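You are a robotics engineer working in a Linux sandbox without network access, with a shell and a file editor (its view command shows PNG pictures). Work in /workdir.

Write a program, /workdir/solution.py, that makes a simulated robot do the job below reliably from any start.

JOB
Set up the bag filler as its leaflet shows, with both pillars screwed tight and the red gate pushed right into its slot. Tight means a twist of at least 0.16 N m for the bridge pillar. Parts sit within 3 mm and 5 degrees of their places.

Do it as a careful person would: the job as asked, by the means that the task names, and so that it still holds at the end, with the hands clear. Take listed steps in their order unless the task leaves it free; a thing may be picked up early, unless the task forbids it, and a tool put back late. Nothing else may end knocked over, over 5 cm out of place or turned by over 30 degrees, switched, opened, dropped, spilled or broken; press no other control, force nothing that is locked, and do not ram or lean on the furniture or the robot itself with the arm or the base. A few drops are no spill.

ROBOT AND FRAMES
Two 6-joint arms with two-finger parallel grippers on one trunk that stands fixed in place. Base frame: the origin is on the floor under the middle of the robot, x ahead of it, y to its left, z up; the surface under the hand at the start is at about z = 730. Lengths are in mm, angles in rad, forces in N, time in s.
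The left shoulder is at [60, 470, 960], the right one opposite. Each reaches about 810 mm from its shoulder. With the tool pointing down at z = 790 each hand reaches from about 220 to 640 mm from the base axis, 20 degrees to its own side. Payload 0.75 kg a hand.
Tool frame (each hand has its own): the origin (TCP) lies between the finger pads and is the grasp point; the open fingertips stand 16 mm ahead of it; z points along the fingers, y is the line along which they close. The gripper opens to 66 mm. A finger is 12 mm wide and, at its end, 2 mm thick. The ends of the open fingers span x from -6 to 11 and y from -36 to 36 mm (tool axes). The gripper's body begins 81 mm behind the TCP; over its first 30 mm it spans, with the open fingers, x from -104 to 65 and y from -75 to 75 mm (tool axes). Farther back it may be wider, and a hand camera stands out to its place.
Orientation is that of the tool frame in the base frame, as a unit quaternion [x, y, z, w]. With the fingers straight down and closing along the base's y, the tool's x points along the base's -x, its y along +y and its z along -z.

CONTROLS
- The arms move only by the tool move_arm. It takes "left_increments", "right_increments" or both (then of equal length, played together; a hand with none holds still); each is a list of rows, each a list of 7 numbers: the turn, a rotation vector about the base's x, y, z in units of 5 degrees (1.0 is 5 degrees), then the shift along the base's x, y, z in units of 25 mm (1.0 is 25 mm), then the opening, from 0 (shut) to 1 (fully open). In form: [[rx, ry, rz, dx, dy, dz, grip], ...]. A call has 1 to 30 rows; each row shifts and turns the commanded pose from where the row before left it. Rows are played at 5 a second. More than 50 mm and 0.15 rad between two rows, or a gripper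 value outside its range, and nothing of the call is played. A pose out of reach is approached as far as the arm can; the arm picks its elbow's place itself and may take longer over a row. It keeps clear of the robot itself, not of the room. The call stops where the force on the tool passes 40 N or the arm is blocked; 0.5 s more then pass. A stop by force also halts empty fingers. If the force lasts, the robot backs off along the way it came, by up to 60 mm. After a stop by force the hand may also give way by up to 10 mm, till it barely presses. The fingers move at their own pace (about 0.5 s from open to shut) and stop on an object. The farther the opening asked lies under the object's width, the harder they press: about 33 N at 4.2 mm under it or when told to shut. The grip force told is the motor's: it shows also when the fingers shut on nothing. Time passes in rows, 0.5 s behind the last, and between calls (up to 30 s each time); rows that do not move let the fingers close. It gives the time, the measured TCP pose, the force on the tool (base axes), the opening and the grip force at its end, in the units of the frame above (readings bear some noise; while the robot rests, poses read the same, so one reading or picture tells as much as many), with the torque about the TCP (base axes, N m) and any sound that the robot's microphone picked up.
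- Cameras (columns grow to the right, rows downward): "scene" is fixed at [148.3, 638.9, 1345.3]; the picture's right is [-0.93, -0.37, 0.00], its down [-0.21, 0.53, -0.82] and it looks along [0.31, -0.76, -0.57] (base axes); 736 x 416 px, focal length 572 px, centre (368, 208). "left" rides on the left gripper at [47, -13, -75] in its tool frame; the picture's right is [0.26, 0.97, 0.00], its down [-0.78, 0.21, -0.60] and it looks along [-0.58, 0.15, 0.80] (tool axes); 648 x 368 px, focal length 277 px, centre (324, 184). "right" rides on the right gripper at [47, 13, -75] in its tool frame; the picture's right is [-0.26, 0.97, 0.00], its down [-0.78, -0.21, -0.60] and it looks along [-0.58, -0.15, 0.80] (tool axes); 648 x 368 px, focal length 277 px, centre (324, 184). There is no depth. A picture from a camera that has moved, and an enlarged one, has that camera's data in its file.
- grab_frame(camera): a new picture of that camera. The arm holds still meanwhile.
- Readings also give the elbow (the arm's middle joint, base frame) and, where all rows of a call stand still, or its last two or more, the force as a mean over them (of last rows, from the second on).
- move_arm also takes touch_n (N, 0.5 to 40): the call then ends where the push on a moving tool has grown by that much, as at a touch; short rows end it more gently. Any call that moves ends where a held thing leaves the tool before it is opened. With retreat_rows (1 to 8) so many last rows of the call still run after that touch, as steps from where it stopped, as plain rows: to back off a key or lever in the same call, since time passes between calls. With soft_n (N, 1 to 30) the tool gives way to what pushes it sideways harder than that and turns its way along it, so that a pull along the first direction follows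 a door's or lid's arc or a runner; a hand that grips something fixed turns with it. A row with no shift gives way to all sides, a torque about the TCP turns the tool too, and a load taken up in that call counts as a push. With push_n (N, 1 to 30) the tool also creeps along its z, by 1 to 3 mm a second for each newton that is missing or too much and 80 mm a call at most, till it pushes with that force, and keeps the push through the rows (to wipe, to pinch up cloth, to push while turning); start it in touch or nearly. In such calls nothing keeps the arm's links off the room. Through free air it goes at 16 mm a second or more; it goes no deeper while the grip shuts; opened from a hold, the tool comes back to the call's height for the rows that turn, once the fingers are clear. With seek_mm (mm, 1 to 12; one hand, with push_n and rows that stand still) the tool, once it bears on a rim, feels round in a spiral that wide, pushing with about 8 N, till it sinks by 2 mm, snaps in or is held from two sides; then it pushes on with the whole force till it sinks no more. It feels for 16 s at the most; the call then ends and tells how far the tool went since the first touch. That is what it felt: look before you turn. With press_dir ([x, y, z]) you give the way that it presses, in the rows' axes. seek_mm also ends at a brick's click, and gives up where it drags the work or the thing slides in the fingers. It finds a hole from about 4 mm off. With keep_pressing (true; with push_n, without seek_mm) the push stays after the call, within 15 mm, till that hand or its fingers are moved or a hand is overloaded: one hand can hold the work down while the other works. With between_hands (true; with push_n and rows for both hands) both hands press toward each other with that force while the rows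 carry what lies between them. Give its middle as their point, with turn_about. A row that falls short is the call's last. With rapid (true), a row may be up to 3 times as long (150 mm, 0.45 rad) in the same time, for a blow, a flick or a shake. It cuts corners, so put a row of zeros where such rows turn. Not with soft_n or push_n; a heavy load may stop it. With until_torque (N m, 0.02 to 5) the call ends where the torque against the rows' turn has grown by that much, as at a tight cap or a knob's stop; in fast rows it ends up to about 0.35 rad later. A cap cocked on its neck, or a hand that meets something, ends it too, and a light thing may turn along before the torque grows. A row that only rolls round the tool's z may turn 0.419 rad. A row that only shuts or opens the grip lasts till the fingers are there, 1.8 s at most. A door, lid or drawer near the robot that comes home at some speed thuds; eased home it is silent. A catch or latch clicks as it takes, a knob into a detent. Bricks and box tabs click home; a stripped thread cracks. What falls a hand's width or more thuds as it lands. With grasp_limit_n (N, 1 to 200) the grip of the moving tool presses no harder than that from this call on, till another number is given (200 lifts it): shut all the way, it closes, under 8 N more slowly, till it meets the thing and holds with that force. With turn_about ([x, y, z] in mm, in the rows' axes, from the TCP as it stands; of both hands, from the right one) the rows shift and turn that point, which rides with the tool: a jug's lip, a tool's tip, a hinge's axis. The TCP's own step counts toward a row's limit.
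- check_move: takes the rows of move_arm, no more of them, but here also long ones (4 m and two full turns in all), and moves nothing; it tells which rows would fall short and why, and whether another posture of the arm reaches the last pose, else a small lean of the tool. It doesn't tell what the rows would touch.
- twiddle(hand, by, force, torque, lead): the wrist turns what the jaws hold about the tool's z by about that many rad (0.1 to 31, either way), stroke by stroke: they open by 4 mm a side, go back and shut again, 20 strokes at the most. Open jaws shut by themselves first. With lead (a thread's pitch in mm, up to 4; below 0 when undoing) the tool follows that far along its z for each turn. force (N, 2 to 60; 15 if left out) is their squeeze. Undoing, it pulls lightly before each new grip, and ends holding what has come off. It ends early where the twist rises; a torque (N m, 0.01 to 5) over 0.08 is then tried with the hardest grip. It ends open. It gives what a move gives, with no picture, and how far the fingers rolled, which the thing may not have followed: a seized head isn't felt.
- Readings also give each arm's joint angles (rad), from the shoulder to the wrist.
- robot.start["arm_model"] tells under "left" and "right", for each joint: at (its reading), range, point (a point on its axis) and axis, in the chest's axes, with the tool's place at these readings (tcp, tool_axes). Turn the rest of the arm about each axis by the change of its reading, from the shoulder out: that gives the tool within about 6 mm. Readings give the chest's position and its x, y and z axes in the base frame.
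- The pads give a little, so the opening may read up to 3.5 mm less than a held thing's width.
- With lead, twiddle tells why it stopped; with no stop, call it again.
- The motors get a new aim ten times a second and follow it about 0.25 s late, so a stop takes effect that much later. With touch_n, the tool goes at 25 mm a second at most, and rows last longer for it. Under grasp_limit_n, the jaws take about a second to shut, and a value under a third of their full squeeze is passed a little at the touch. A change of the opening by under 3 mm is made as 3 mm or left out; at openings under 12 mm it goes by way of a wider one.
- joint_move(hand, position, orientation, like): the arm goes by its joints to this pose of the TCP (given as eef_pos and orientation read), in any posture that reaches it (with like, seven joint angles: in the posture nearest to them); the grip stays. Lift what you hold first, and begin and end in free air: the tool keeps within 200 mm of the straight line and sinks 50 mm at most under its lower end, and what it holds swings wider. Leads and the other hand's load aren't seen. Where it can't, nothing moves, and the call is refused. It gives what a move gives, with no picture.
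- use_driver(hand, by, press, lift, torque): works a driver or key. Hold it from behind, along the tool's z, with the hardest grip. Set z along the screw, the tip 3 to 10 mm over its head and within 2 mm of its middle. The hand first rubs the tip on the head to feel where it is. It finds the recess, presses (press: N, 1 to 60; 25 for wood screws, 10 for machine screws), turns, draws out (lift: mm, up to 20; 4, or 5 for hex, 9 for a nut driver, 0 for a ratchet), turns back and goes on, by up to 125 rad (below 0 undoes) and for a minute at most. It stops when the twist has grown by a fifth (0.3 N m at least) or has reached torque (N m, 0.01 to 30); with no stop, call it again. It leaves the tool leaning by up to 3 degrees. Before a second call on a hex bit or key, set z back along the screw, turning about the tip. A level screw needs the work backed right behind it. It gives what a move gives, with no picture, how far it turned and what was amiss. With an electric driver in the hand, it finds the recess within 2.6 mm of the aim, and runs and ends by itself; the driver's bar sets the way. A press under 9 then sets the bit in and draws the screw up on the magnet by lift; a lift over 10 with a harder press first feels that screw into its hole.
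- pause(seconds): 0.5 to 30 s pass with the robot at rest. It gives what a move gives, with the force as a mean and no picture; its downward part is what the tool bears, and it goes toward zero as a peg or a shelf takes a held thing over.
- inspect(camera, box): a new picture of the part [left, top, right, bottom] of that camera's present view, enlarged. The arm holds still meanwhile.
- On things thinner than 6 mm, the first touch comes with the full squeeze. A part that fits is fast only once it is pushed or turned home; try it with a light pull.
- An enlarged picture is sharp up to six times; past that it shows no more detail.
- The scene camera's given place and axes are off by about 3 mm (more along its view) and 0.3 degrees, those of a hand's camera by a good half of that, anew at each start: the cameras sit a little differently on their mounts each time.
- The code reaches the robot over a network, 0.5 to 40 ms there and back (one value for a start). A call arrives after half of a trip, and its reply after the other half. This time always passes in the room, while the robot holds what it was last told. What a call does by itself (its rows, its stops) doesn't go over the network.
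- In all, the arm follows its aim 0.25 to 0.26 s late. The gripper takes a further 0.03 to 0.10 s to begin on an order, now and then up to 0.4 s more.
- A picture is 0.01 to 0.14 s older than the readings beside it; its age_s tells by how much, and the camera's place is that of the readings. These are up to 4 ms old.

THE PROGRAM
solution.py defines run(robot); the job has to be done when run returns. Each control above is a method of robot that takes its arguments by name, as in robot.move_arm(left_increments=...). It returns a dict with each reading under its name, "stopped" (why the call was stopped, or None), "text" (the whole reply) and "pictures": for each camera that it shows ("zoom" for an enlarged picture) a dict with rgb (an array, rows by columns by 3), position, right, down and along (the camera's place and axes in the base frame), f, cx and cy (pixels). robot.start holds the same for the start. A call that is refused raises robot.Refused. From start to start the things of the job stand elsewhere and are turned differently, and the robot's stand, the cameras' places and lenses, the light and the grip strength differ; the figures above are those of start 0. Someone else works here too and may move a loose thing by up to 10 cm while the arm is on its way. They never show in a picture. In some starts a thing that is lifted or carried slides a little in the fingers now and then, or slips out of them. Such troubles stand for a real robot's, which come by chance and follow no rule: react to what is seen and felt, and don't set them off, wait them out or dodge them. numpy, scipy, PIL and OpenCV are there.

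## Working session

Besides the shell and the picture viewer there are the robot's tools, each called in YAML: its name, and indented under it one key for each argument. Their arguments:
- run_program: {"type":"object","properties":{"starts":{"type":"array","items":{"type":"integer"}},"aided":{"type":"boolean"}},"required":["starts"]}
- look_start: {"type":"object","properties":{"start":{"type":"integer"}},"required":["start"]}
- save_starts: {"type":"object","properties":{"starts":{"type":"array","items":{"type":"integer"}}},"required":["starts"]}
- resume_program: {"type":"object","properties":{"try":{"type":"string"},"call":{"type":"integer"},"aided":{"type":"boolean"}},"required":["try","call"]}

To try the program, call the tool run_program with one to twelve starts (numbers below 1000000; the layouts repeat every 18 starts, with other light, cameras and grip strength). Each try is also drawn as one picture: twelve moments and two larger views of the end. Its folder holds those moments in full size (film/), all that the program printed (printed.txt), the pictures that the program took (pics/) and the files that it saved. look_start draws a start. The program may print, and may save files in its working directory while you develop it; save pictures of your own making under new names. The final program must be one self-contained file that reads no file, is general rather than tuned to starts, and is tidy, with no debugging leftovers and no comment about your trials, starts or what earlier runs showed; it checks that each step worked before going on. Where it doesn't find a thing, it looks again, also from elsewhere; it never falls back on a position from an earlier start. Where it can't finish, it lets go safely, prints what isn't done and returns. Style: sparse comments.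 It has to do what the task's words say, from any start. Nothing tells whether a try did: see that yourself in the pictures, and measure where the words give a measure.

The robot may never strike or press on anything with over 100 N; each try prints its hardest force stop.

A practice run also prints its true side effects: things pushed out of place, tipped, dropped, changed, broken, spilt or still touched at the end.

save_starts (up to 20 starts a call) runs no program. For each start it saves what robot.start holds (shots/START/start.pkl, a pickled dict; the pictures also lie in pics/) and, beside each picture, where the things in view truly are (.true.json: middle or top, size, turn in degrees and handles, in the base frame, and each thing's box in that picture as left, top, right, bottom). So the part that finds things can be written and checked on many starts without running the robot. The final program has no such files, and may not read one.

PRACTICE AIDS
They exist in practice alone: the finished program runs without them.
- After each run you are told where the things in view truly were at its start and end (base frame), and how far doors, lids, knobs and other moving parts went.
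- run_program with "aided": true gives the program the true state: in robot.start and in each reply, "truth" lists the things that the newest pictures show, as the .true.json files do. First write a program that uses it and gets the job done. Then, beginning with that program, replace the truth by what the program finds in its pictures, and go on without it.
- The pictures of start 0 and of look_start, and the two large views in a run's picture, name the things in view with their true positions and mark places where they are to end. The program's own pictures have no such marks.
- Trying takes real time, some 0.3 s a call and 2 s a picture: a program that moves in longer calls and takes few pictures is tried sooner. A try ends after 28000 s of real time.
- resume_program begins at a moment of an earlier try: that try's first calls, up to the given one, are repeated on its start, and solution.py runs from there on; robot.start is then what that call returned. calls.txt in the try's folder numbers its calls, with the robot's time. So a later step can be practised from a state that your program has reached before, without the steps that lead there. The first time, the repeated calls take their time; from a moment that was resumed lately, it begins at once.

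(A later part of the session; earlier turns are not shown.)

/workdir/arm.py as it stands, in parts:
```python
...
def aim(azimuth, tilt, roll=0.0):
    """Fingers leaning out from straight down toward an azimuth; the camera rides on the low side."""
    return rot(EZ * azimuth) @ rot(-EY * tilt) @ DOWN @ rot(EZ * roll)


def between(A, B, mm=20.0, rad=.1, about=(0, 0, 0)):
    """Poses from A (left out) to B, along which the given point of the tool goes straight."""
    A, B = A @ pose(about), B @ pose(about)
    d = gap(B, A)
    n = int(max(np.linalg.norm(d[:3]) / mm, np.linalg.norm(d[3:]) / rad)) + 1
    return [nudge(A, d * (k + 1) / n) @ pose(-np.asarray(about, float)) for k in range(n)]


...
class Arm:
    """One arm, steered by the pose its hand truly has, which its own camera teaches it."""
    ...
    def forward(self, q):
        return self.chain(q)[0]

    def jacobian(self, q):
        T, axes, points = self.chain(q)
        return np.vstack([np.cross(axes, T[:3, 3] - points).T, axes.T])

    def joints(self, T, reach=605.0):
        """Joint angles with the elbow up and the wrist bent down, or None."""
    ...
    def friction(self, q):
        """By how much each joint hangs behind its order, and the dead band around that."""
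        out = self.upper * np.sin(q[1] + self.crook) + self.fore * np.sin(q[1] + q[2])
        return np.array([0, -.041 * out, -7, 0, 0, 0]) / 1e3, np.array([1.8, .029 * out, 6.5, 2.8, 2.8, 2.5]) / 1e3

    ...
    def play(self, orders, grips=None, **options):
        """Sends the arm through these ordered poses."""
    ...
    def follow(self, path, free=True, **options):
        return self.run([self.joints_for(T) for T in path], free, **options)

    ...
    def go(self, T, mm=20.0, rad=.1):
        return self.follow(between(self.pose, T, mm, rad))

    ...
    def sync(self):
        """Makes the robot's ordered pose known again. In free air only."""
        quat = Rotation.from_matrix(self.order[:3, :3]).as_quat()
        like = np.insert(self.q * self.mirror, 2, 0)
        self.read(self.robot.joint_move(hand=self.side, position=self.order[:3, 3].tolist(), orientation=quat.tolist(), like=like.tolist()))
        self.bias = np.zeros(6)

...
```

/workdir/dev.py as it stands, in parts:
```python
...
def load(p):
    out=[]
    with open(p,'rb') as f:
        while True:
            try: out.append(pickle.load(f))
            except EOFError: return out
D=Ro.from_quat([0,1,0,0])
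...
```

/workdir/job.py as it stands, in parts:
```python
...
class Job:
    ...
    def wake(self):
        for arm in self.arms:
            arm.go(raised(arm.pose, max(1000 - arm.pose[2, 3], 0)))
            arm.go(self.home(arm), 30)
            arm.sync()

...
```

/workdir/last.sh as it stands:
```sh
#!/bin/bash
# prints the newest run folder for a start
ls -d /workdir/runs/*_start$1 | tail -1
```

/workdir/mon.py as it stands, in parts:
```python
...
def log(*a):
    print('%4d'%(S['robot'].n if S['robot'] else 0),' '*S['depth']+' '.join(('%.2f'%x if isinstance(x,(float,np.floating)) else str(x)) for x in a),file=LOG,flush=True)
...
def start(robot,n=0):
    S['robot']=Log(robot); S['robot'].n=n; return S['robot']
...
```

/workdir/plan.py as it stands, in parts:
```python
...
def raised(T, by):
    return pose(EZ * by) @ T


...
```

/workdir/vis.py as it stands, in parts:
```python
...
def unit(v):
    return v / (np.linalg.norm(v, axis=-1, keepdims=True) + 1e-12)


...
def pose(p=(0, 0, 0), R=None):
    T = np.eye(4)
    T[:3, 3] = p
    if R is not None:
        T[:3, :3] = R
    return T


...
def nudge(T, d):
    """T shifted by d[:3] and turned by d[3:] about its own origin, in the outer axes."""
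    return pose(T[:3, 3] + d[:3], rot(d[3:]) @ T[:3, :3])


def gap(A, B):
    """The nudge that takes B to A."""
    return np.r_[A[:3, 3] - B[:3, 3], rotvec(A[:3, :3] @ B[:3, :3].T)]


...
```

```bash
cd /workdir && cat > j5.py <<'E'
from dev import *; from job import *
np.set_printoptions(precision=1,suppress=True,linewidth=220,formatter={'float':lambda v:'%6.1f'%v})
job=pickle.load(open('runs/r015/state_20.pkl','rb')); D=pickle.load(open('tmp/D.pkl','rb'))
for side,d in D.items():
    a=job.arms[side=='right']; rows=[]
    for n,k,o,q,tau,dq,w in d:
        T=a.forward(q+a.friction(q)[0]); wc=T[:3,3]-T[:3,2]*a.hand-a.shoulder; wo=o[:3,3]-o[:3,2]*a.hand-a.shoulder
        u=unit(wc); t=unit(np.cross(EZ,u)); v=np.cross(u,t)
        rows.append([n,np.linalg.norm(wc),*(np.array([u,t,v])@(wo-wc)),*(gap(o,T)[3:]*1e3),w])
    rows=np.array(rows)
    for i in range(0,len(rows),12): print(side,np.median(rows[i:i+12],0),'sd',rows[i:i+12,2:5].std(0))
E
python3 j5.py
```

```text
left [  30.5  463.8    0.6   -0.2    5.9   -7.4  -12.9   -1.7   44.0] sd [   0.9    1.4    6.5]
left [  45.0  571.8    0.4   -1.1   -6.5    1.8    0.8    0.8   22.9] sd [   0.9    1.0    8.7]
left [  59.5  538.5   -0.5   -1.1   -7.1    3.5    1.2   -2.8   44.0] sd [   1.0    0.9    7.2]
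left [ 273.5  554.4    0.9   -1.8    9.8  -14.6  -13.0   -0.2   22.6] sd [   1.3    1.5    9.0]
left [ 286.5  554.7   -0.1   -2.0    5.7   -9.4   -8.3    2.4   22.6] sd [   0.7    1.2    7.6]
left [ 299.5  553.9    0.2   -2.2   -7.5    6.8    7.0    2.6   31.2] sd [   0.8    0.4    8.0]
left [ 317.5  572.8    0.4    0.3   -5.0   -0.3    4.1    3.5   39.7] sd [   0.3    1.3    7.4]
left [ 329.5  573.0    0.3   -1.3    1.3   -1.4    1.5    1.3   23.2] sd [   0.7    1.3    9.4]
left [ 343.5  572.2   -0.2   -0.9    1.9   -3.1   -1.7    1.4   23.2] sd [   0.4    1.0    7.4]
left [ 356.5  572.3    1.2   -1.6   -9.3    2.9    2.8    0.1   40.0] sd [   0.6    1.4    8.4]
left [ 369.5  572.1    0.5    0.8   -9.3    3.7    8.7    4.3   40.3] sd [   0.6    0.8    6.9]
left [ 382.5  572.0    1.4   -1.2   -8.4    3.6    7.6    2.5   40.3] sd [   0.6    1.3    6.7]
left [ 394.5  572.6    1.3    0.0   -6.4   -1.2   -0.6    2.0   40.0] sd [   0.7    1.7    7.1]
left [ 407.5  571.8    1.5   -1.6   -8.6    4.0    4.8    1.0   40.0] sd [   0.8    1.4    6.8]
left [ 420.5  572.9    1.2   -1.5   -7.7    3.6    4.2   -0.0   40.3] sd [   0.3    0.8    6.0]
left [ 433.5  572.4    1.5   -0.9    4.5  -11.3   -7.9    1.3   40.0] sd [   0.3    1.4    5.7]
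left [ 445.5  572.4    1.4   -0.1   -4.8   -1.4    2.1   -1.6   23.2] sd [   0.6    1.4    7.1]
left [ 459.5  571.9    1.6   -0.9   -6.5    2.0    2.5   -9.0   23.2] sd [   0.5    1.2   10.6]
left [ 471.5  572.4    1.8   -1.1  -16.7   10.3    8.0  -34.2   22.6] sd [   0.2    0.6    0.9]
left [ 487.5  408.1    2.2    0.3   -3.6   -2.0    1.6   -2.3   16.4] sd [   1.4    1.6    6.7]
left [ 504.0  578.1    2.9    0.8   -1.6   -3.8    0.5   -4.9    2.5] sd [   0.5    0.7    8.4]
left [ 517.0  577.7    2.5    1.1   -9.1    8.6    6.6   -1.0    2.5] sd [   1.2    0.6    8.0]
right [  68.0  571.1   -0.3    1.4   -6.8   -4.2    6.6    1.0   40.0] sd [   0.7    0.9    6.0]
right [  82.5  569.9   -0.5    0.8   -2.8    2.6   -1.3    0.3   23.2] sd [   0.5    1.3    5.9]
right [  96.5  570.0    0.2    0.2   -5.8   -2.2    5.2   -2.7   40.0] sd [   0.2    0.7    6.1]
right [ 108.5  569.5    0.3    0.4   -5.3    1.5    3.3   -3.7   40.0] sd [   0.4    0.9    6.3]
right [ 121.5  569.9   -0.2    0.8   -5.0    1.0    1.3    1.2   40.3] sd [   0.5    0.6    6.6]
right [ 134.5  569.9   -0.6    0.3   -5.9    1.2    2.9    1.6   40.0] sd [   0.8    0.5    6.4]
right [ 147.5  570.0   -0.0   -2.4   -8.1   -0.8    7.5   -2.3   40.0] sd [   0.8    1.7    6.4]
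right [ 160.5  569.7   -0.3   -2.7   -7.1    1.9    3.5   -1.1   40.3] sd [   0.7    2.0    6.3]
right [ 173.5  569.3    0.5   -1.7   -8.2   -4.2    7.6   -1.4   40.0] sd [   0.7    0.9    5.7]
right [ 186.5  569.7    0.6   -1.2   -5.7    3.3    2.5   -4.3   31.8] sd [   0.6    2.2    6.0]
right [ 199.5  569.9    0.4   -2.7   -6.9   -5.8    3.8   -3.2   40.3] sd [   0.6    2.0    6.9]
right [ 211.5  569.7    0.7   -0.8   -3.2    2.6   -0.4   -3.1   40.3] sd [   0.5    1.4    5.7]
right [ 224.5  569.5    0.8   -1.8   -6.2    3.9    2.1   -4.2   40.3] sd [   0.8    2.8    6.5]
right [ 237.5  570.0    0.7   -3.8   -6.2   -2.8    4.5   -8.6   31.8] sd [   0.7    1.3    6.3]
right [ 249.5  571.3   -0.9   -1.3   -9.9    3.6    3.1  -20.2   22.9] sd [   1.0    0.7    8.5]
right [ 535.5  486.1   -1.2   -2.3   -7.0   -3.3    5.6   -5.1   63.9] sd [   1.3    1.1    7.5]
right [ 550.5  582.3   -1.3   -3.0    7.5   22.6  -13.8   -4.9   45.6] sd [   0.7    0.6    7.4]
right [ 563.5  581.6   -1.2   -2.6   12.5   24.9  -16.4   -4.1   45.6] sd [   0.7    1.4    8.9]
right [ 576.5  582.7   -1.3   -4.5    9.5   19.4  -15.1   -8.7   45.6] sd [   0.4    1.6    8.3]
right [ 591.5  582.0   -0.9   -2.0   -5.5    2.5    4.1   -5.1   45.6] sd [   0.9    0.7    7.4]
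right [ 604.5  581.8   -0.9   -4.0    2.7   14.3   -4.3   -5.4   45.6] sd [   0.4    1.3    8.8]
right [ 618.5  579.9   -1.1   -3.2   -8.8    0.3    9.3   -8.2   45.6] sd [   0.4    0.6    8.8]
right [ 626.0  577.2   -1.0   -2.0    2.0    8.9   -7.1   -6.6   63.5] sd [   0.6    0.4    3.7]
```

```bash
cd /workdir && cat > j6.py <<'E'
from dev import *; from job import *
np.set_printoptions(precision=1,suppress=True,linewidth=220,formatter={'float':lambda v:'%6.2f'%v})
job=pickle.load(open('runs/r015/state_20.pkl','rb')); a=job.arms[1]
L=load('runs/017_start3/log.pkl'); tags={int(l[:4]):l[5:17] for l in open('runs/017_start3/mon.txt')}
for n,(name,k,r) in enumerate(L):
    if name=='joint_move' and k['hand']=='right': order=pose(k['position'],Rotation.from_quat(k['orientation']).as_matrix()); print(r['text'][:600])
    if name=='move_arm' and 'right_increments' in k and n>6:
        for row in k['right_increments']: order=nudge(order,np.r_[np.array(row[3:6])*25,np.array(row[:3])*np.radians(5)])
        q=np.array(r['right_joint angles'])[[0,1,3,4,5,6]]*a.mirror
        if n<83: print(n,tags.get(n),order[:3,3],'F',np.round(np.array(r['right_force'])@[.7,.7,0]),'o-q',((a.joints(order)-q-a.friction(q)[0])*1e3).round(),r['right_moment'])
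print(L[20][2]['text'],L[19][2]['text'])
E
python3 j6.py
```

```text
t: 8.0
left_eef_pos: [298.5, 410.4, 1009.9]
left_orientation: [0.001, 1.0, 0.001, -0.002]
left_force: [5.2, -2.0, 1.6]
left_moment: [0.11, 0.12, -0.03]
left_grip_width: 66.0
left_gripper_force: 0.1
left_joint angles: [0.246, -0.356, 0.0, 2.101, 0.0, 1.4, 0.243]
left_elbow: [13.0, 481.9, 1262.0]
right_eef_pos: [299.5, -409.7, 1009.2]
right_orientation: [-0.002, 1.0, -0.001, 0.001]
right_force: [6.1, 2.4, 1.3]
right_moment: [-0.09, 0.08, 0.0]
right_grip_width: 66.0
right_gripper_force: 0.2
right_joint angles: [0.25, -0.356, 0.0, 2.103, -0.002, 1.393, 0.244]
right_elbow: [12.9, -482.0, 1261.9]
ch
7 None [458.14  -0.48 938.84] F -17.0 o-q [  4.00  15.00  -6.00   1.00   4.00   1.00] [0.09, -0.22, -0.05]
11 zero         [458.14  -0.48 938.84] F -14.0 o-q [  4.00  10.00   2.00   1.00  -2.00   1.00] [0.08, -0.22, -0.03]
12 zero         [458.14  -0.48 938.84] F -13.0 o-q [  4.00  10.00   2.00   1.00  -2.00   1.00] [0.1, -0.16, -0.05]
13 zero         [458.14  -0.48 938.84] F -12.0 o-q [  4.00  10.00   2.00   1.00  -3.00   1.00] [0.06, -0.17, -0.05]
14 zero         [458.14  -0.48 938.84] F -14.0 o-q [  4.00  10.00   2.00   1.00  -3.00   1.00] [0.06, -0.17, -0.06]
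15 j2 +4        [457.66  -0.97 937.45] F 7.0 o-q [  4.00  10.00   5.00   3.00  -3.00  -1.00] [-0.09, 0.19, 0.05]
16 j2 +4        [457.18  -1.46 936.06] F 10.0 o-q [  2.00   8.00  -4.00   3.00   5.00  -1.00] [-0.11, 0.21, 0.05]
18 j2 +4        [456.69  -1.96 934.68] F -5.0 o-q [  2.00  10.00  -3.00   3.00   2.00   1.00] [0.14, -0.04, -0.05]
19 j2 +4        [456.20  -2.47 933.30] F -4.0 o-q [  2.00   8.00  -1.00   5.00   2.00  -1.00] [0.21, -0.1, -0.06]
21 j2 +4        [455.70  -2.97 931.92] F 9.0 o-q [  2.00   8.00  -2.00   5.00   2.00  -1.00] [-0.14, 0.18, 0.05]
22 j2 +4        [455.21  -3.49 930.55] F -1.0 o-q [  2.00   8.00  -5.00   3.00   5.00  -1.00] [0.12, -0.2, -0.07]
24 j2 +4        [454.70  -4.00 929.17] F 11.0 o-q [  2.00   8.00  -6.00   3.00   5.00  -1.00] [-0.24, 0.12, 0.04]
25 j2 +4        [454.20  -4.52 927.81] F -13.0 o-q [  2.00   8.00  -1.00   3.00  -5.00  -1.00] [0.19, -0.1, -0.1]
27 j2 -4        [454.70  -4.00 929.17] F 9.0 o-q [  2.00   8.00  -5.00   1.00   2.00  -1.00] [-0.23, 0.09, 0.04]
28 j2 -4        [455.21  -3.49 930.55] F 9.0 o-q [  2.00   8.00  -9.00   1.00   4.00  -1.00] [-0.24, 0.09, 0.06]
30 j2 -4        [455.70  -2.97 931.92] F -12.0 o-q [  2.00   8.00 -11.00   1.00  -0.00  -1.00] [0.14, -0.2, -0.01]
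31 j2 -4        [456.20  -2.47 933.30] F -4.0 o-q [  2.00   8.00 -13.00   5.00   2.00  -1.00] [0.03, 0.11, 0.03]
33 j2 -4        [456.69  -1.96 934.68] F -5.0 o-q [  2.00   8.00 -12.00   5.00  -0.00  -3.00] [-0.13, -0.01, 0.01]
34 j2 -4        [457.18  -1.46 936.06] F -14.0 o-q [  2.00  10.00  -4.00   5.00  -5.00  -3.00] [0.11, -0.24, -0.04]
36 j2 -4        [457.66  -0.97 937.45] F -6.0 o-q [ -0.00   8.00   1.00   6.00 -10.00  -3.00] [-0.05, 0.02, 0.03]
37 j2 -4        [458.14  -0.48 938.84] F -3.0 o-q [ -0.00   8.00  -5.00   3.00  -0.00  -3.00] [-0.05, -0.04, -0.02]
39 j2 -4        [458.62   0.01 940.23] F -15.0 o-q [ -0.00   8.00  -2.00   3.00  -3.00  -3.00] [0.13, -0.23, -0.02]
40 j2 -4        [459.09   0.49 941.62] F -8.0 o-q [ -0.00   8.00  -1.00   5.00  -7.00  -3.00] [0.03, 0.05, 0.04]
42 j3 +3        [458.67   0.89 941.75] F -12.0 o-q [ -0.00   8.00  -1.00   8.00  -7.00  -3.00] [-0.02, -0.1, -0.01]
43 j3 +3        [458.26   1.28 941.88] F -12.0 o-q [ -0.00   8.00   1.00  11.00  -7.00  -3.00] [0.0, -0.11, 0.02]
45 j3 +3        [457.84   1.68 942.02] F -10.0 o-q [ -0.00   8.00   1.00  12.00  -3.00  -5.00] [0.05, -0.17, -0.05]
46 j3 +3        [457.42   2.07 942.15] F 9.0 o-q [ -0.00   8.00  -4.00  10.00   2.00   1.00] [-0.2, 0.08, 0.05]
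48 j3 +3        [457.01   2.47 942.29] F 9.0 o-q [ -0.00   8.00  -4.00  13.00   2.00   1.00] [-0.2, 0.09, 0.02]
49 j3 +3        [456.59   2.86 942.43] F 8.0 o-q [ -0.00   8.00  -6.00   5.00   5.00   1.00] [-0.2, 0.05, 0.05]
51 j3 -3        [457.01   2.47 942.29] F 2.0 o-q [ -0.00   8.00  -7.00   2.00   5.00   1.00] [-0.09, -0.04, 0.04]
52 j3 -3        [457.42   2.07 942.15] F 3.0 o-q [ -0.00   8.00  -7.00   1.00   5.00   1.00] [0.02, 0.11, 0.01]
54 j3 -3        [457.84   1.68 942.02] F 15.0 o-q [ -0.00   8.00 -18.00  -2.00   9.00   1.00] [-0.13, 0.21, 0.06]
55 j3 -3        [458.26   1.28 941.88] F -2.0 o-q [ -0.00   8.00 -20.00  -5.00  11.00   1.00] [0.09, -0.02, -0.03]
57 j3 -3        [458.67   0.89 941.75] F -1.0 o-q [ -0.00   8.00 -18.00   2.00   9.00   1.00] [0.1, 0.02, 0.01]
58 j3 -3        [459.09   0.49 941.62] F -1.0 o-q [ -0.00   8.00 -18.00  -1.00   9.00   1.00] [0.08, 0.04, -0.02]
60 j3 -3        [459.51   0.10 941.50] F 2.0 o-q [ -0.00   8.00 -18.00  -4.00   9.00   1.00] [-0.03, 0.13, 0.03]
61 j3 -3        [459.92  -0.30 941.37] F -11.0 o-q [ -0.00  10.00 -13.00  -1.00   5.00   1.00] [0.23, -0.08, -0.04]
63 j4 +3        [459.50  -0.70 941.22] F 7.0 o-q [ -0.00   8.00  -6.00   4.00   3.00  -1.00] [-0.19, 0.08, 0.06]
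64 j4 +3        [459.08  -1.10 941.08] F -9.0 o-q [ -0.00  10.00 -13.00   4.00   6.00  -1.00] [0.19, -0.1, -0.06]
66 j4 +3        [458.66  -1.50 940.94] F 3.0 o-q [ -0.00   8.00  -6.00   6.00   2.00   2.00] [0.04, 0.07, -0.02]
67 j4 +3        [458.24  -1.90 940.79] F -14.0 o-q [ -0.00   8.00  -4.00   4.00  -3.00   1.00] [0.1, -0.24, -0.04]
69 j4 +3        [457.81  -2.30 940.65] F -13.0 o-q [ -0.00   8.00  -2.00   2.00  -0.00   1.00] [0.06, -0.16, -0.05]
70 j4 +3        [457.39  -2.70 940.52] F 4.0 o-q [ -0.00   8.00  -2.00   2.00   3.00   1.00] [-0.14, 0.07, 0.02]
72 j4 -3        [457.81  -2.30 940.65] F 4.0 o-q [ -0.00   8.00  -2.00   2.00  -0.00  -1.00] [-0.16, 0.03, 0.04]
73 j4 -3        [458.24  -1.90 940.79] F -15.0 o-q [ -0.00   8.00  -1.00   2.00  -3.00   1.00] [0.11, -0.2, -0.04]
75 j4 -3        [458.66  -1.50 940.94] F -10.0 o-q [ -0.00   8.00   6.00   2.00 -10.00   1.00] [0.02, 0.12, 0.02]
76 j4 -3        [459.08  -1.10 941.08] F -1.0 o-q [ -0.00   8.00   6.00   6.00 -11.00  -1.00] [-0.12, 0.23, 0.07]
78 j4 -3        [459.50  -0.70 941.22] F 7.0 o-q [ -0.00   8.00   6.00   2.00  -7.00   1.00] [-0.24, 0.1, 0.02]
79 j4 -3        [459.92  -0.30 941.37] F -17.0 o-q [ -0.00   6.00  12.00   2.00 -12.00   1.00] [0.11, -0.21, -0.08]
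81 j4 -3        [460.35   0.10 941.52] F 6.0 o-q [ -0.00   6.00  12.00   4.00  -8.00   1.00] [-0.09, 0.24, 0.08]
82 j4 -3        [460.77   0.50 941.67] F -5.0 o-q [ -0.00   6.00  10.00   6.00 -11.00   1.00] [0.05, 0.07, 0.0]
t: 24.7
left_eef_pos: [298.0, 410.5, 1009.8]
left_orientation: [0.001, 1.0, 0.0, -0.002]
left_force: [3.0, -0.3, -0.1]
left_mean force: [2.36, -0.94, 0.05]
left_moment: [0.01, 0.06, 0.03]
left_grip_width: 66.0
left_gripper_force: 0.0
left_joint angles: [0.244, -0.36, 0.0, 2.105, 0.002, 1.4, 0.243]
left_elbow: [12.0, 482.0, 1261.9]
right_eef_pos: [456.5, -4.7, 921.4]
right_orientation: [-0.693, 0.706, 0.109, 0.102]
right_force: [-1.8, -2.3, -0.3]
right_mean force: [-2.69, -2.81, -0.44]
right_moment: [0.22, -0.09, -0.03]
right_grip_width: 66.0
right_gripper_force: 0.1
right_joint angles: [0.796, 0.878, 0.0, 0.672, 0.216, 1.384, -0.775]
right_elbow: [248.0, -278.0, 1105.9]
chest position: [-0.1, -0.0, 959.9]
chest axes: [[1.0, 0.0, 0.0], [0.0, 1.0, 0.0], [0.0, 0.0, 1.0]] t: 23.5
left_eef_pos: [298.0, 410.5, 1009.8]
left_orientation: [0.001, 1.0, 0.0, -0.002]
left_force: [2.5, -1.0, 0.4]
left_moment: [0.04, 0.04, -0.01]
left_grip_width: 66.0
left_gripper_force: 0.0
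left_joint angles: [0.244, -0.358, 0.0, 2.105, 0.002, 1.4, 0.243]
left_elbow: [12.0, 482.0, 1261.9]
right_eef_pos: [456.6, -4.7, 921.5]
right_orientation: [-0.692, 0.706, 0.109, 0.103]
right_force: [-2.1, -3.4, -0.9]
right_moment: [0.21, -0.1, -0.06]
right_grip_width: 66.0
right_gripper_force: 0.1
right_joint angles: [0.796, 0.878, 0.0, 0.672, 0.216, 1.384, -0.775]
right_elbow: [248.0, -278.0, 1105.9]
right joints allow a turn about the tool's z of: [3.84, -2.269]
chest position: [-0.1, -0.0, 959.9]
chest axes: [[1.0, 0.0, 0.0], [0.0, 1.0, 0.0], [0.0, 0.0, 1.0]]
```

```bash
cd /workdir && cp arm.py tmp/arm_v0.py && cat > solution.py <<'E'
import sys; sys.path.insert(0,'/workdir')
from mon import *
np.set_printoptions(precision=1,suppress=True,linewidth=220,formatter={'float':lambda v:'%5.1f'%v})
def settle(self,T,point,tol,var,tries=10):
    tol=np.r_[tol[:3],[tol[3]]*3]; hist=[]
    for k in range(tries+1):
        miss=gap(T@pose(point),self.pose@pose(point)); e=miss/tol; hist.append(np.hypot(*miss[:2]))
        if k==tries or max(np.linalg.norm(e[:3]),np.linalg.norm(e[3:]))<1: return k,hist
        J=self.jacobian(self.q); J[:3]+=np.cross(J[3:].T,self.told[:3,:3]@point).T
        A=J/tol[:,None]; damp=np.array([300,500,300,50,50,20.])*var['damp']
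        if np.abs(e).max()>5: damp=damp/4
        dq=np.linalg.solve(A.T@A+np.diag(damp**2),A.T@e)
        before,ordered=self.qr,self.joints(self.order)
        hang,band=self.friction(self.q); sure=np.abs(dq)>var['sure']
        if var['abs']:
            edge=self.qr+hang+self.bias+np.sign(dq)*band*var['k']
            slack=np.maximum((edge-ordered)*np.sign(dq),0)*sure
        else: slack=(1-self.way*np.sign(dq))*band*var['k']*sure
        self.play([self.forward(ordered+dq+np.sign(dq)*slack)])
        self.way=np.where(sure,np.sign(dq),self.way)
        moved=(self.qr-before)*np.sign(dq)>.002
        self.bias+=np.where(moved,.4*(self.joints(self.order)-self.qr-hang-self.bias-np.sign(dq)*band),0)
rd=Arm.read
def read(self,reply):
    rd(self,reply); self.qr=np.array(reply[self.side+"_joint angles"])[[0,1,3,4,5,6]]*self.mirror
Arm.read=read
def run(robot):
    job=Job(start(robot)); job.wake(); a=job.arms[1]; rng=np.random.default_rng(1)
    V=dict(A=dict(damp=1,sure=.0007,abs=1,k=.9),B=dict(damp=1,sure=.001,abs=0,k=np.array([.7,.9,.4,.5,.5,.5])),C=dict(damp=1,sure=.001,abs=0,k=np.array([.7,.9,0,0,0,0])),D=dict(damp=.5,sure=.0015,abs=1,k=np.array([.8,.9,.4,.6,.6,.6])))
    res={}
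    for i,T0 in enumerate((pose((458,-3,930),aim(np.radians(89),np.radians(18))),pose((400,-130,880),aim(.8,.1)),pose((480,-40,900),aim(.8,.5)))):
        a.go(T0); a.sync()
        for rep in range(6):
            for name,var in V.items():
                T=nudge(T0,np.r_[rng.normal(size=3)*3,rng.normal(size=3)*.01])
                a.follow(between(a.pose,raised(T,10),8)+between(raised(T,10),T,6))
                k,h=settle(a,T,np.array([2,0,40.]),(.55,.55,3,.009),var); res.setdefault((name,i),[]).append(k); log(name,i,k,np.array(h))
    for k in sorted(res): log(k,res[k],np.mean(res[k]))
E
```

```text
(no output)
```

run_program:
  starts: [3]
  aided: true

```text
start 3: the program ran to its end; ended at 468 s after 547 calls; force stops 0; side effects: none; picture: runs/018_start3/film.png
truly, at the start (base frame, mm): catch cup middle [370.0, 153.0, 758.0], turned -90.0 degrees; hopper bridge middle [320.0, 0.0, 760.0], turned -90.0 degrees; slide gate middle [356.0, 228.0, 763.0], turned -90.0 degrees; button hopper middle [490.0, -190.0, 782.0], turned -90.0 degrees; hopper cover middle [350.0, -190.0, 754.0], turned -90.0 degrees; bridge pillar middle [500.0, 215.0, 788.0], turned -90.0 degrees; bridge pillar middle [500.0, 155.0, 788.0], turned -90.0 degrees; filler board middle [400.0, 0.0, 744.0], turned -90.0 degrees; filler base middle [460.0, 0.0, 753.0], turned -90.0 degrees; bag filler leaflet middle [696.0, 85.0, 863.0], turned -85.0 degrees
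truly, at the end (base frame, mm): catch cup middle [370.0, 153.0, 758.0], turned -90.0 degrees; hopper bridge middle [320.0, 0.0, 760.0], turned -90.0 degrees; slide gate middle [356.0, 228.0, 763.0], turned -90.0 degrees; button hopper middle [490.0, -190.0, 782.0], turned -90.0 degrees; hopper cover middle [350.0, -190.0, 754.0], turned -90.0 degrees; bridge pillar middle [500.0, 215.0, 788.0], turned -90.0 degrees; bridge pillar middle [500.0, 155.0, 788.0], turned -90.0 degrees; filler base middle [460.0, 0.0, 753.0], turned -90.0 degrees; filler board middle [400.0, 0.0, 744.0], turned -90.0 degrees; bag filler leaflet middle [696.0, 85.0, 863.0], turned -85.0 degrees
```

```bash
cd /workdir && d=$(./last.sh 3); cat $d/mon.txt | cut -c1-160; cat $d/printed.txt | tail
```

```text
  15 A 0 6 [  1.7   1.1   0.9   2.2   1.8   1.0   0.5]
  18 B 0 2 [  1.1   1.2   0.4]
  26 C 0 7 [  1.4   0.7   0.6   0.7   0.7   1.7   1.4   0.4]
  35 D 0 8 [  1.3   1.0   1.0   1.0   0.9   0.8   0.9   1.3   0.2]
  40 A 0 4 [  1.3   1.0   3.1   0.7   0.5]
  42 B 0 1 [  0.8   0.4]
  48 C 0 5 [  0.9   0.9   1.2   0.8   1.6   0.4]
  59 D 0 10 [  1.3   1.7   0.9   1.5   1.1   1.0   0.8   0.5   0.6   0.4   0.2]
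  70 A 0 10 [  1.3   1.9   1.0   2.7   2.0   1.8   0.6   0.8   2.7   1.7   0.8]
  72 B 0 1 [  1.0   0.1]
  83 C 0 10 [  2.1   1.3   0.8   0.9   0.9   0.8   0.7   0.7   1.5   0.6   0.4]
  91 D 0 7 [  1.3   0.9   1.1   1.5   1.5   2.2   0.9   0.3]
  94 A 0 2 [  2.1   0.1   0.2]
  96 B 0 1 [  1.3   0.3]
 100 C 0 3 [  0.5   0.6   0.7   0.5]
 111 D 0 10 [  1.4   0.7   1.0   0.7   0.9   0.7   0.9   2.1   1.0   1.2   2.0]
 113 A 0 1 [  1.9   0.3]
 124 B 0 10 [  0.8   1.0   0.6   0.8   1.9   0.8   0.4   1.0   0.6   1.2   1.1]
 135 C 0 10 [  3.0   0.9   0.9   1.2   1.5   1.1   1.4   1.1   0.7   0.6   0.5]
 138 D 0 2 [  1.1   1.0   0.4]
 143 A 0 4 [  1.8   2.7   1.9   4.0   0.4]
 154 B 0 10 [  1.0   1.0   0.4   0.6   1.3   0.7   1.6   0.8   0.8   1.1   1.8]
 162 C 0 7 [  1.0   0.8   0.6   0.9   0.8   0.6   2.0   0.1]
 171 D 0 8 [  2.0   2.3   1.3   1.3   0.9   0.8   1.2   0.9   0.3]
 178 A 1 4 [  1.8   0.7   0.9   0.7   0.1]
 182 B 1 3 [  0.8   0.9   1.2   0.5]
 184 C 1 1 [  0.7   0.5]
 186 D 1 1 [  1.0   0.3]
 187 A 1 0 [  0.2]
 198 B 1 10 [  1.7   0.7   0.8   1.2   1.3   1.9   2.4   1.6   0.5   1.1   0.8]
 209 C 1 10 [  2.7   1.6   1.4   1.9   1.6   1.5   1.7   0.3   0.3   0.2   0.2]
 217 D 1 7 [  1.1   0.6   1.1   2.1   1.2   1.8   0.6   0.2]
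 228 A 1 10 [  1.2   2.8   1.3   1.4   0.9   0.8   0.5   0.6   1.3   1.0   1.3]
 239 B 1 10 [  2.3   1.6   0.4   1.3   0.8   0.9   0.6   0.9   1.5   0.9   0.6]
 250 C 1 10 [  1.0   1.3   1.3   1.1   0.7   0.3   0.2   0.3   0.4   1.4   0.5]
 261 D 1 10 [  1.0   1.4   0.9   0.8   0.4   0.6   0.7   0.6   0.6   0.7   0.3]
 270 A 1 8 [  0.6   0.7   0.6   0.6   0.6   1.5   1.7   2.0   0.4]
 281 B 1 10 [  0.6   0.6   0.7   1.5   1.7   0.7   0.7   1.3   1.2   1.0   0.9]
 292 C 1 10 [  1.6   1.4   1.1   0.3   0.3   0.3   0.2   0.4   1.8   0.9   0.6]
 302 D 1 9 [  0.9   1.9   0.9   1.0   0.8   1.5   1.1   1.6   1.5   0.3]
 311 A 1 8 [  0.9   3.4   1.4   1.5   1.3   0.8   0.5   1.4   0.3]
 322 B 1 10 [  0.7   0.9   0.9   1.1   0.6   0.6   0.6   0.6   0.5   0.4   0.4]
 325 C 1 2 [  2.5   0.7   0.2]
 328 D 1 2 [  0.7   1.3   0.1]
 329 A 1 0 [  0.1]
 330 B 1 0 [  0.5]
 332 C 1 1 [  0.7   0.4]
 337 D 1 4 [  1.4   1.8   0.7   0.6   0.5]
 340 A 2 0 [  0.3]
 351 B 2 10 [  0.8   0.8   0.6   1.7   1.1   0.7   0.3   0.3   0.4   1.6   1.8]
 362 C 2 10 [  1.2   1.2   1.0   1.2   1.8   2.2   0.8   1.6   0.7   0.7   0.6]
 373 D 2 10 [  0.8   1.9   2.9   1.7   1.0   1.0   1.1   0.9   0.6   1.4   0.7]
 384 A 2 10 [  2.1   1.3   0.7   0.4   0.8   0.8   0.9   2.3   0.6   0.6   0.7]
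 395 B 2 10 [  1.1   1.2   0.8   0.2   1.0   0.7   1.1   1.8   1.6   1.3   1.0]
 406 C 2 10 [  0.9   1.1   0.7   0.7   0.2   0.2   0.3   0.3   0.3   0.2   0.2]
 417 D 2 10 [  1.4   1.5   0.8   0.5   1.2   1.6   1.5   1.4   1.6   1.5   1.6]
 425 A 2 7 [  1.2   1.3   0.8   0.9   1.0   0.5   0.6   0.3]
 436 B 2 10 [  2.0   1.1   1.1   0.0   0.0   0.9   0.9   0.8   1.1   0.9   2.8]
 443 C 2 6 [  2.0   2.6   0.8   1.2   0.4   0.3   0.1]
 454 D 2 10 [  1.2   2.7   0.4   0.6   1.0   1.8   1.4   0.5   1.5   1.2   0.4]
 462 A 2 7 [  0.5   0.5   0.6   1.1   0.6   0.6   0.7   0.2]
 470 B 2 7 [  0.5   1.6   1.1   1.6   1.9   1.3   1.2   0.4]
 481 C 2 10 [  0.9   1.3   1.7   0.3   0.2   0.8   0.6   0.5   1.6   1.2   0.5]
 492 D 2 10 [  2.8   1.1   1.0   1.0   1.0   2.8   1.4   1.4   1.5   0.7   2.4]
 494 A 2 1 [  0.7   0.1]
 505 B 2 10 [  0.7   0.9   0.9   0.9   0.6   1.0   0.8   1.2   1.4   0.7   1.3]
 516 C 2 10 [  1.2   0.8   0.8   1.3   0.4   0.2   0.2   1.5   0.7   1.0   1.3]
 518 D 2 1 [  2.0   0.4]
 524 A 2 5 [  1.9   0.8   0.6   0.8   0.5   0.2]
 533 B 2 8 [  2.6   1.0   0.9   1.2   1.0   0.8   2.3   1.7   0.1]
 544 C 2 10 [  1.2   1.5   1.8   0.4   0.8   0.8   0.6   3.1   0.7   1.2   1.2]
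 547 D 2 2 [  2.1   1.3   0.1]
 547 ('A', 0) [6, 4, 10, 2, 1, 4] 4.50
 547 ('A', 1) [4, 0, 10, 8, 8, 0] 5.00
 547 ('A', 2) [0, 10, 7, 7, 1, 5] 5.00
 547 ('B', 0) [2, 1, 1, 1, 10, 10] 4.17
 547 ('B', 1) [3, 10, 10, 10, 10, 0] 7.17
 547 ('B', 2) [10, 10, 10, 7, 10, 8] 9.17
 547 ('C', 0) [7, 5, 10, 3, 10, 7] 7.00
 547 ('C', 1) [1, 10, 10, 10, 2, 1] 5.67
 547 ('C', 2) [10, 10, 6, 10, 10, 10] 9.33
 547 ('D', 0) [8, 10, 7, 10, 2, 8] 7.50
 547 ('D', 1) [1, 7, 10, 9, 2, 4] 5.50
 547 ('D', 2) [10, 10, 10, 10, 1, 2] 7.17
```

```bash
cd /workdir && cat > j7.py <<'E'
from dev import *; from job import *
np.set_printoptions(precision=1,suppress=True,linewidth=220,formatter={'float':lambda v:'%5.1f'%v})
job=pickle.load(open('runs/r015/state_20.pkl','rb')); a=job.arms[1]
L=load('runs/018_start3/log.pkl'); R=[]
for n,(name,k,r) in enumerate(L):
    if name=='joint_move' and k['hand']=='right': order=pose(k['position'],Rotation.from_quat(k['orientation']).as_matrix())
    if name=='move_arm' and 'right_increments' in k and n>6:
        for row in k['right_increments']: order=nudge(order,np.r_[np.array(row[3:6])*25,np.array(row[:3])*np.radians(5)])
        q=np.array(r['right_joint angles'])[[0,1,3,4,5,6]]*a.mirror
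        R.append((n,len(k['right_increments']),a.joints(order)*1e3,q*1e3,order,r['right_force'],r['right_moment'],r['right_eef_pos']))
pickle.dump(R,open('tmp/R.pkl','wb'))
if __name__=='__main__':
  for i,x in enumerate(R):
    if 205<x[0]<262: print(x[0],x[1],'do',x[2]-R[i-1][2],'dq',(x[3]-R[i-1][3]).round().astype(int),'o-q',(x[2]-x[3]).round().astype(int),x[5],x[6])
  Q=np.array([x[3] for x in R])
  for j in range(6):
    P=np.arange(1.2,30,.005); s=np.array([abs(np.exp(2j*np.pi*Q[:,j]/p).mean()) for p in P]); k=np.argsort(-s)[:1]; m=P>3.5
    print(j,P[k].round(3).tolist(),s[k].round(2).tolist(),P[m][s[m].argmax()].round(2),s[m].max().round(2))
E
python3 j7.py
```

```text
206 1 do [ -0.4  -0.6  -1.2   1.1  -4.8   3.6] dq [-2  0  0  6 -5  0] o-q [ -3  -9 -11  -2  -1   3] [0.2, 0.8, 1.5] [-0.19, 0.12, 0.01]
207 1 do [  0.6  -0.6  -0.9  -1.6   0.6   1.3] dq [0 0 0 0 0 0] o-q [ -2  -9 -12  -3  -1   4] [-0.4, 0.6, 0.4] [-0.23, 0.11, 0.08]
208 1 do [  0.6  -0.6  -0.9  -1.6   0.6   1.3] dq [-1  0  0  0  0  0] o-q [ -1 -10 -13  -5   0   5] [-4.3, -3.2, 0.6] [-0.06, 0.01, 0.04]
209 1 do [  0.6  -0.6  -0.9  -1.4   0.9   1.3] dq [0 0 0 0 0 0] o-q [  0 -10 -14  -6   1   7] [-4.1, -3.4, -0.7] [0.02, -0.14, -0.01]
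210 5 do [ 19.8   4.1  13.0 -34.4   7.7   7.7] dq [ 19  -3   2 -39  14  16] o-q [ 1 -3 -3 -2 -6 -2] [0.2, 1.3, 3.2] [-0.12, 0.21, 0.0]
211 1 do [  1.2  -0.1  -0.4   4.9  -1.1  -3.8] dq [ 2  1  0 -1 -2  2] o-q [ 0 -4 -4  4 -5 -8] [0.1, 0.2, 3.0] [-0.13, 0.22, -0.01]
212 1 do [ -1.1  -0.7  -0.6   1.2  -1.3  -3.1] dq [1 2 0 0 0 0] o-q [ -2  -7  -4   5  -6 -11] [-2.7, -2.6, 1.7] [0.04, 0.09, -0.01]
213 1 do [ -1.5  -1.0  -0.7   0.0  -1.8  -2.9] dq [ -1   0   0   8  -3 -18] o-q [-3 -8 -5 -3 -5  4] [0.3, 0.2, 2.4] [-0.21, 0.11, -0.01]
214 1 do [ -1.7  -1.0  -1.0  -7.6   6.5  11.1] dq [ -2   0   3 -10  -2  11] o-q [-3 -9 -9  0  4  5] [2.9, 2.8, 1.3] [-0.14, 0.22, -0.04]
215 1 do [ -0.4  -1.3  -4.2   5.9   0.3   0.4] dq [0 0 2 0 2 5] o-q [ -3 -10 -15   6   2   0] [-3.9, -3.9, -0.3] [0.16, -0.16, 0.02]
216 1 do [ -0.1  -1.4  -2.7   4.1  -6.8  -4.7] dq [ 0  0 -3  7 -4 -4] o-q [ -3 -12 -15   3  -1  -1] [-3.3, -3.5, -0.6] [-0.16, 0.14, 0.03]
217 1 do [ -0.1  -1.2  -1.3  -0.2   7.5  -0.7] dq [ 0  0 -2  0  4  0] o-q [ -3 -13 -14   3   3  -1] [-4.6, -4.3, -0.8] [0.19, -0.15, 0.01]
218 6 do [-19.4   7.1  -9.2  -3.0  40.8  -9.4] dq [-18  -2 -19  -2  43 -10] o-q [-5 -4 -4  2  1 -1] [0.4, 0.6, 2.5] [-0.15, 0.19, -0.01]
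219 1 do [ -0.6  -0.2  -0.5  -8.3  -2.2   4.9] dq [-5  4  1 -7  0  7] o-q [ 0 -8 -6  0 -2 -3] [-4.4, -4.6, 1.1] [0.23, -0.12, -0.01]
220 1 do [  2.6  -0.6 -10.4  12.8  -3.1 -10.2] dq [ 0  0 -1  5 -1 -9] o-q [  2  -9 -15   8  -4  -4] [-5.8, -4.7, -0.1] [-0.07, -0.02, 0.02]
221 1 do [  1.1  -0.6  -0.9   3.5   8.9  -2.3] dq [  0   0   0  12   1 -10] o-q [  4  -9 -16   0   4   4] [-3.8, -4.0, -0.9] [0.12, -0.22, 0.03]
222 1 do [  0.4  -0.6  -0.8  -8.9  -6.7   9.6] dq [  2   0   0 -10   0  15] o-q [  2 -10 -17   1  -3  -2] [-4.1, -4.1, 0.3] [-0.02, 0.09, 0.01]
223 1 do [  0.7  -0.6  -0.7   5.1  -0.6  -5.7] dq [  0   0  -2   7   0 -10] o-q [  3 -10 -15  -1  -3   2] [-4.7, -5.0, -0.1] [-0.03, -0.09, 0.05]
224 1 do [  0.4  -0.6  -0.5  -6.9   8.5   5.5] dq [ 0  0 -4 -5  4  7] o-q [  3 -11 -12  -3   1   1] [-4.3, -4.3, -0.5] [0.23, -0.08, 0.0]
225 1 do [  0.6  -0.4  -0.2  -0.3   3.3  -4.0] dq [ 2  1 -3 -5  5  2] o-q [  2 -12  -9   2   0  -5] [-4.0, -4.8, -1.4] [0.21, -0.08, -0.03]
226 1 do [ -0.0  -0.3   0.2   3.1   3.6  -0.3] dq [  0   0   0   6   0 -11] o-q [  2 -13  -9  -1   3   6] [-1.1, -0.7, 0.1] [0.07, -0.06, 0.02]
227 1 do [ -0.5  -0.3   0.2  -6.7   0.8   7.7] dq [ 0  0  0 -1  2  4] o-q [  1 -13  -9  -7   2   9] [-0.8, -0.9, -0.7] [0.13, -0.03, -0.04]
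228 1 do [ -0.2  -0.3   0.2  -3.9   0.8   5.8] dq [  0   0   0 -11   0  12] o-q [  1 -13  -8   0   3   3] [-0.1, -1.0, -0.6] [0.18, -0.07, 0.0]
229 6 do [  4.7 -18.8  38.0  24.0 -54.3 -11.3] dq [  1 -33  40  25 -54  -9] o-q [  5   1 -11  -1   3   1] [0.5, 0.2, 3.5] [-0.19, 0.12, 0.03]
230 1 do [  0.5  -0.1  -6.3  -4.3  -7.6  -4.0] dq [ 0  6 -2  0  0 -3] o-q [  5  -5 -15  -5  -5   0] [-5.0, -5.4, 0.3] [-0.08, 0.11, -0.05]
231 1 do [  0.6  -0.5  -1.3  -1.2  -4.3   0.3] dq [ 2  0 -3  0 -4 -2] o-q [  4  -6 -13  -6  -5   2] [-6.2, -6.4, -0.5] [0.13, -0.01, -0.07]
232 1 do [  0.6  -0.4  -0.7  -1.0   5.8   0.2] dq [ 2  1 -2  0  0  0] o-q [  2  -7 -12  -7   1   2] [-3.6, -4.9, 0.0] [0.1, -0.03, -0.02]
233 1 do [ -0.1  -0.3  -0.5  -4.9   4.2   6.5] dq [ 2  0  0 -9  0  7] o-q [  0  -7 -12  -3   5   2] [-3.8, -4.5, -0.1] [0.19, -0.04, -0.02]
234 1 do [ -0.7  -0.3  -0.5   5.3   4.2   0.2] dq [ 0  0 -2  0 11  3] o-q [ -1  -8 -11   2  -2  -1] [-6.1, -6.2, -0.3] [0.22, -0.14, -0.02]
235 1 do [ -1.0  -0.3  -0.6   0.9  -5.2  -4.3] dq [ 0  0 -1  0 -5  0] o-q [ -1  -8 -10   3  -2  -5] [-0.2, 0.3, 2.1] [-0.12, 0.25, -0.01]
236 1 do [ -0.9  -0.3  -0.3   0.7   5.4  -1.7] dq [ 0  0  0  0 -2  0] o-q [ -2  -8 -11   4   5  -7] [2.4, 2.2, 2.4] [-0.12, 0.16, 0.01]
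237 1 do [ -3.5  -0.3  -0.3   1.0   4.1  -1.9] dq [ 0  0  0  0 10  0] o-q [ -6  -9 -11   5  -1  -9] [-3.9, -3.0, -0.9] [0.15, -0.15, -0.02]
238 1 do [ -0.9  -0.4  -0.5   1.3  -8.1  -2.0] dq [-4  0  0  5 -2 -8] o-q [ -3  -9 -12   1  -7  -3] [-3.3, -3.2, 1.0] [-0.22, 0.13, 0.03]
239 1 do [ -0.1  -0.3  -0.5  -0.4  -2.8   4.4] dq [ 0  0  0  0 -1  0] o-q [ -3  -9 -12   1  -9   1] [-4.4, -3.3, 0.5] [-0.07, 0.18, -0.02]
240 4 do [ 16.9  17.7  23.8  -7.5 -21.3  21.7] dq [ 11  13  15  -2 -25  19] o-q [ 3 -5 -3 -5 -5  4] [-0.4, 0.4, 3.0] [-0.19, 0.17, 0.0]
241 1 do [  0.4  -0.4  -0.7  -0.0  -2.7   1.7] dq [  0   0   6   0 -10   0] o-q [  3  -5 -10  -5   2   6] [1.3, 1.0, 2.6] [-0.13, 0.18, 0.01]
242 1 do [  0.3  -0.7  -1.4   0.6  -2.5   1.4] dq [0 0 0 0 0 0] o-q [  4  -6 -11  -4   0   7] [-4.2, -5.0, 0.2] [0.17, -0.12, 0.0]
243 1 do [  0.3  -0.7  -1.4   0.6  -2.5   1.4] dq [0 1 0 0 0 2] o-q [  4  -7 -13  -3  -3   7] [-6.3, -6.5, -0.2] [0.22, -0.15, -0.02]
244 1 do [  0.3  -0.7  -1.4   0.6  -2.0  -0.4] dq [ 1  0  0 -1 -2  3] o-q [  3  -8 -14  -2  -3   3] [-2.9, -4.3, 0.3] [-0.04, 0.17, -0.03]
245 1 do [  0.0  -0.7  -1.4  -1.3   0.0  -1.5] dq [ 0  0 -2  0  0  0] o-q [  3  -9 -13  -3  -3   2] [-4.4, -5.1, -0.7] [0.13, -0.08, -0.02]
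246 1 do [ -0.0  -0.7  -1.2  -1.0   1.8  -1.7] dq [0 0 0 0 0 0] o-q [  3  -9 -15  -4  -1   0] [-2.5, -3.7, -0.5] [0.15, -0.07, -0.05]
247 1 do [ -0.0  -0.7  -1.1  -1.0   2.2  -1.7] dq [ 0  0 -2  0  2  0] o-q [  3 -10 -14  -5  -1  -2] [-2.3, -3.3, -1.4] [0.14, -0.04, -0.01]
248 1 do [  0.0  -0.7  -1.1  -1.3   1.2  -1.5] dq [ 0  0  0  0  0 -3] o-q [  3 -11 -15  -7   0   0] [-4.4, -4.5, -0.6] [0.06, 0.0, -0.02]
249 1 do [ -0.1  -0.6  -1.0  -1.8   1.5   2.2] dq [ 0  0 -2 -9  0  7] o-q [  3 -11 -14   1   2  -5] [-4.0, -5.1, -1.4] [0.2, -0.11, -0.05]
250 1 do [ -0.0  -0.5  -0.8   7.1   2.9  -3.6] dq [ 2  0  0  5  0 -9] o-q [  1 -12 -15   3   5   1] [-0.6, -1.7, 0.5] [-0.13, 0.0, 0.03]
251 6 do [ -7.4  17.1 -24.0 -15.0  46.6  16.3] dq [ -2  11 -42 -12  63  19] o-q [ -4  -6   3   0 -12  -2] [0.6, 1.1, 3.8] [-0.11, 0.17, -0.01]
252 1 do [ -2.0  -0.5   0.5   0.7  -3.3  -6.9] dq [  0   0   7   0 -11  -2] o-q [-6 -6 -3  0 -4 -7] [1.3, 2.0, 2.2] [-0.12, 0.2, -0.05]
253 1 do [ -2.3  -1.0  -8.0  -0.1   0.2   0.4] dq [-3  0  0  0 -2 -5] o-q [ -5  -7 -11   0  -2  -2] [-6.4, -5.5, 0.1] [0.17, -0.07, -0.05]
254 1 do [ -0.0  -1.0  -1.9   5.4  -0.0   1.6] dq [-2  0  0  5 -3  0] o-q [ -3  -9 -13   1   1   0] [0.1, 0.6, 1.1] [-0.23, 0.1, 0.02]
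255 1 do [  1.3  -1.0  -1.8  -1.0   5.8   0.6] dq [0 0 0 0 2 0] o-q [ -2 -10 -15   0   5   1] [-4.1, -4.2, -1.5] [0.2, -0.14, -0.04]
256 1 do [  4.0  -1.1  -1.6  -3.2   2.6   0.7] dq [0 0 0 0 1 0] o-q [  2 -11 -16  -4   7   1] [-3.0, -2.4, -1.9] [0.2, -0.15, -0.02]
257 1 do [  1.6  -0.9  -2.0  -2.3   1.6   0.7] dq [ 0  0 -1  0  6  0] o-q [  3 -12 -17  -6   2   2] [-5.0, -3.5, -0.6] [0.18, -0.14, -0.01]
258 1 do [  1.0  -0.9  -0.8   0.3  -0.3  -1.0] dq [ 0  0 -2  0  0 -3] o-q [  5 -12 -16  -6   2   4] [-1.8, -2.6, -1.2] [0.11, -0.04, -0.06]
259 1 do [  1.5  -0.8  -0.8  -1.4   0.1   4.6] dq [ 2  0 -4 -1  3  3] o-q [  4 -13 -13  -6  -1   6] [-4.2, -5.5, -1.8] [0.2, -0.09, -0.04]
260 1 do [  0.4  -0.4   0.5  -1.6   2.8   3.7] dq [ 0  0 -1  0  0  0] o-q [  4 -14 -11  -7   2   9] [-3.1, -4.6, -2.2] [0.2, -0.1, -0.05]
261 1 do [  0.4  -0.4   0.7  -1.6   1.9   3.7] dq [ 3  0  0 -9  5  9] o-q [  2 -14 -11   0  -1   4] [-0.6, 0.2, -0.2] [-0.01, 0.11, -0.03]
0 [1.755] [0.61] 29.99 0.26
1 [1.745] [0.5] 18.38 0.23
2 [1.745] [0.53] 21.42 0.19
3 [1.745] [0.58] 29.99 0.2
4 [1.745] [0.55] 29.99 0.13
5 [1.745] [0.54] 4.05 0.15
```

```bash
cd /workdir && cat > solution.py <<'E'
import sys; sys.path.insert(0,'/workdir')
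from mon import *
np.set_printoptions(precision=1,suppress=True,linewidth=220,formatter={'float':lambda v:'%5.1f'%v})
def run(robot):
    job=Job(start(robot)); job.wake(); a=job.arms[1]
    a.go(pose((400,-130,880),aim(.8,.1))); a.sync(); r=a.play([a.order]); o0=a.order
    Q=lambda r:np.array(r['right_joint angles'])[[0,1,3,4,5,6]]*a.mirror*1e3
    q0=Q(r); j0=a.joints(o0)
    def step(tag,T):
        r=a.play([T]); log('%-8s'%tag,'o',(a.joints(a.order)-j0)*1e3,'q',(Q(r)-q0).round().astype(int),r['right_eef_pos'],r['right_force'],r['right_moment'])
    for s,n in ((2,20),(-2,24)):
        for k in range(n): step('roll',a.order@pose(R=rot(EZ*s/1e3)))
    for s,n in ((.3,20),(-.3,24)):
        for k in range(n): step('tang',pose(np.array([-.66,.75,0])*s)@a.order)
    for s,n in ((.3,20),(-.3,24)):
        for k in range(n): step('rad',pose(np.array([.75,.66,0])*s)@a.order)
E
```

```text
(no output)
```

run_program:
  starts: [3]
  aided: true

```text
start 3: the program ran to its end; ended at 109 s after 141 calls; force stops 0; side effects: none; picture: runs/019_start3/film.png
truly, at the start (base frame, mm): catch cup middle [370.0, 153.0, 758.0], turned -90.0 degrees; hopper bridge middle [320.0, 0.0, 760.0], turned -90.0 degrees; slide gate middle [356.0, 228.0, 763.0], turned -90.0 degrees; button hopper middle [490.0, -190.0, 782.0], turned -90.0 degrees; hopper cover middle [350.0, -190.0, 754.0], turned -90.0 degrees; bridge pillar middle [500.0, 215.0, 788.0], turned -90.0 degrees; bridge pillar middle [500.0, 155.0, 788.0], turned -90.0 degrees; filler board middle [400.0, 0.0, 744.0], turned -90.0 degrees; filler base middle [460.0, 0.0, 753.0], turned -90.0 degrees; bag filler leaflet middle [696.0, 85.0, 863.0], turned -85.0 degrees
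truly, at the end (base frame, mm): catch cup middle [370.0, 153.0, 758.0], turned -90.0 degrees; hopper bridge middle [320.0, 0.0, 760.0], turned -90.0 degrees; slide gate middle [356.0, 228.0, 763.0], turned -90.0 degrees; button hopper middle [490.0, -190.0, 782.0], turned -90.0 degrees; hopper cover middle [350.0, -190.0, 754.0], turned -90.0 degrees; bridge pillar middle [500.0, 215.0, 788.0], turned -90.0 degrees; bridge pillar middle [500.0, 155.0, 788.0], turned -90.0 degrees; filler board middle [400.0, 0.0, 744.0], turned -90.0 degrees; filler base middle [460.0, 0.0, 753.0], turned -90.0 degrees; bag filler leaflet middle [696.0, 85.0, 863.0], turned -85.0 degrees
```

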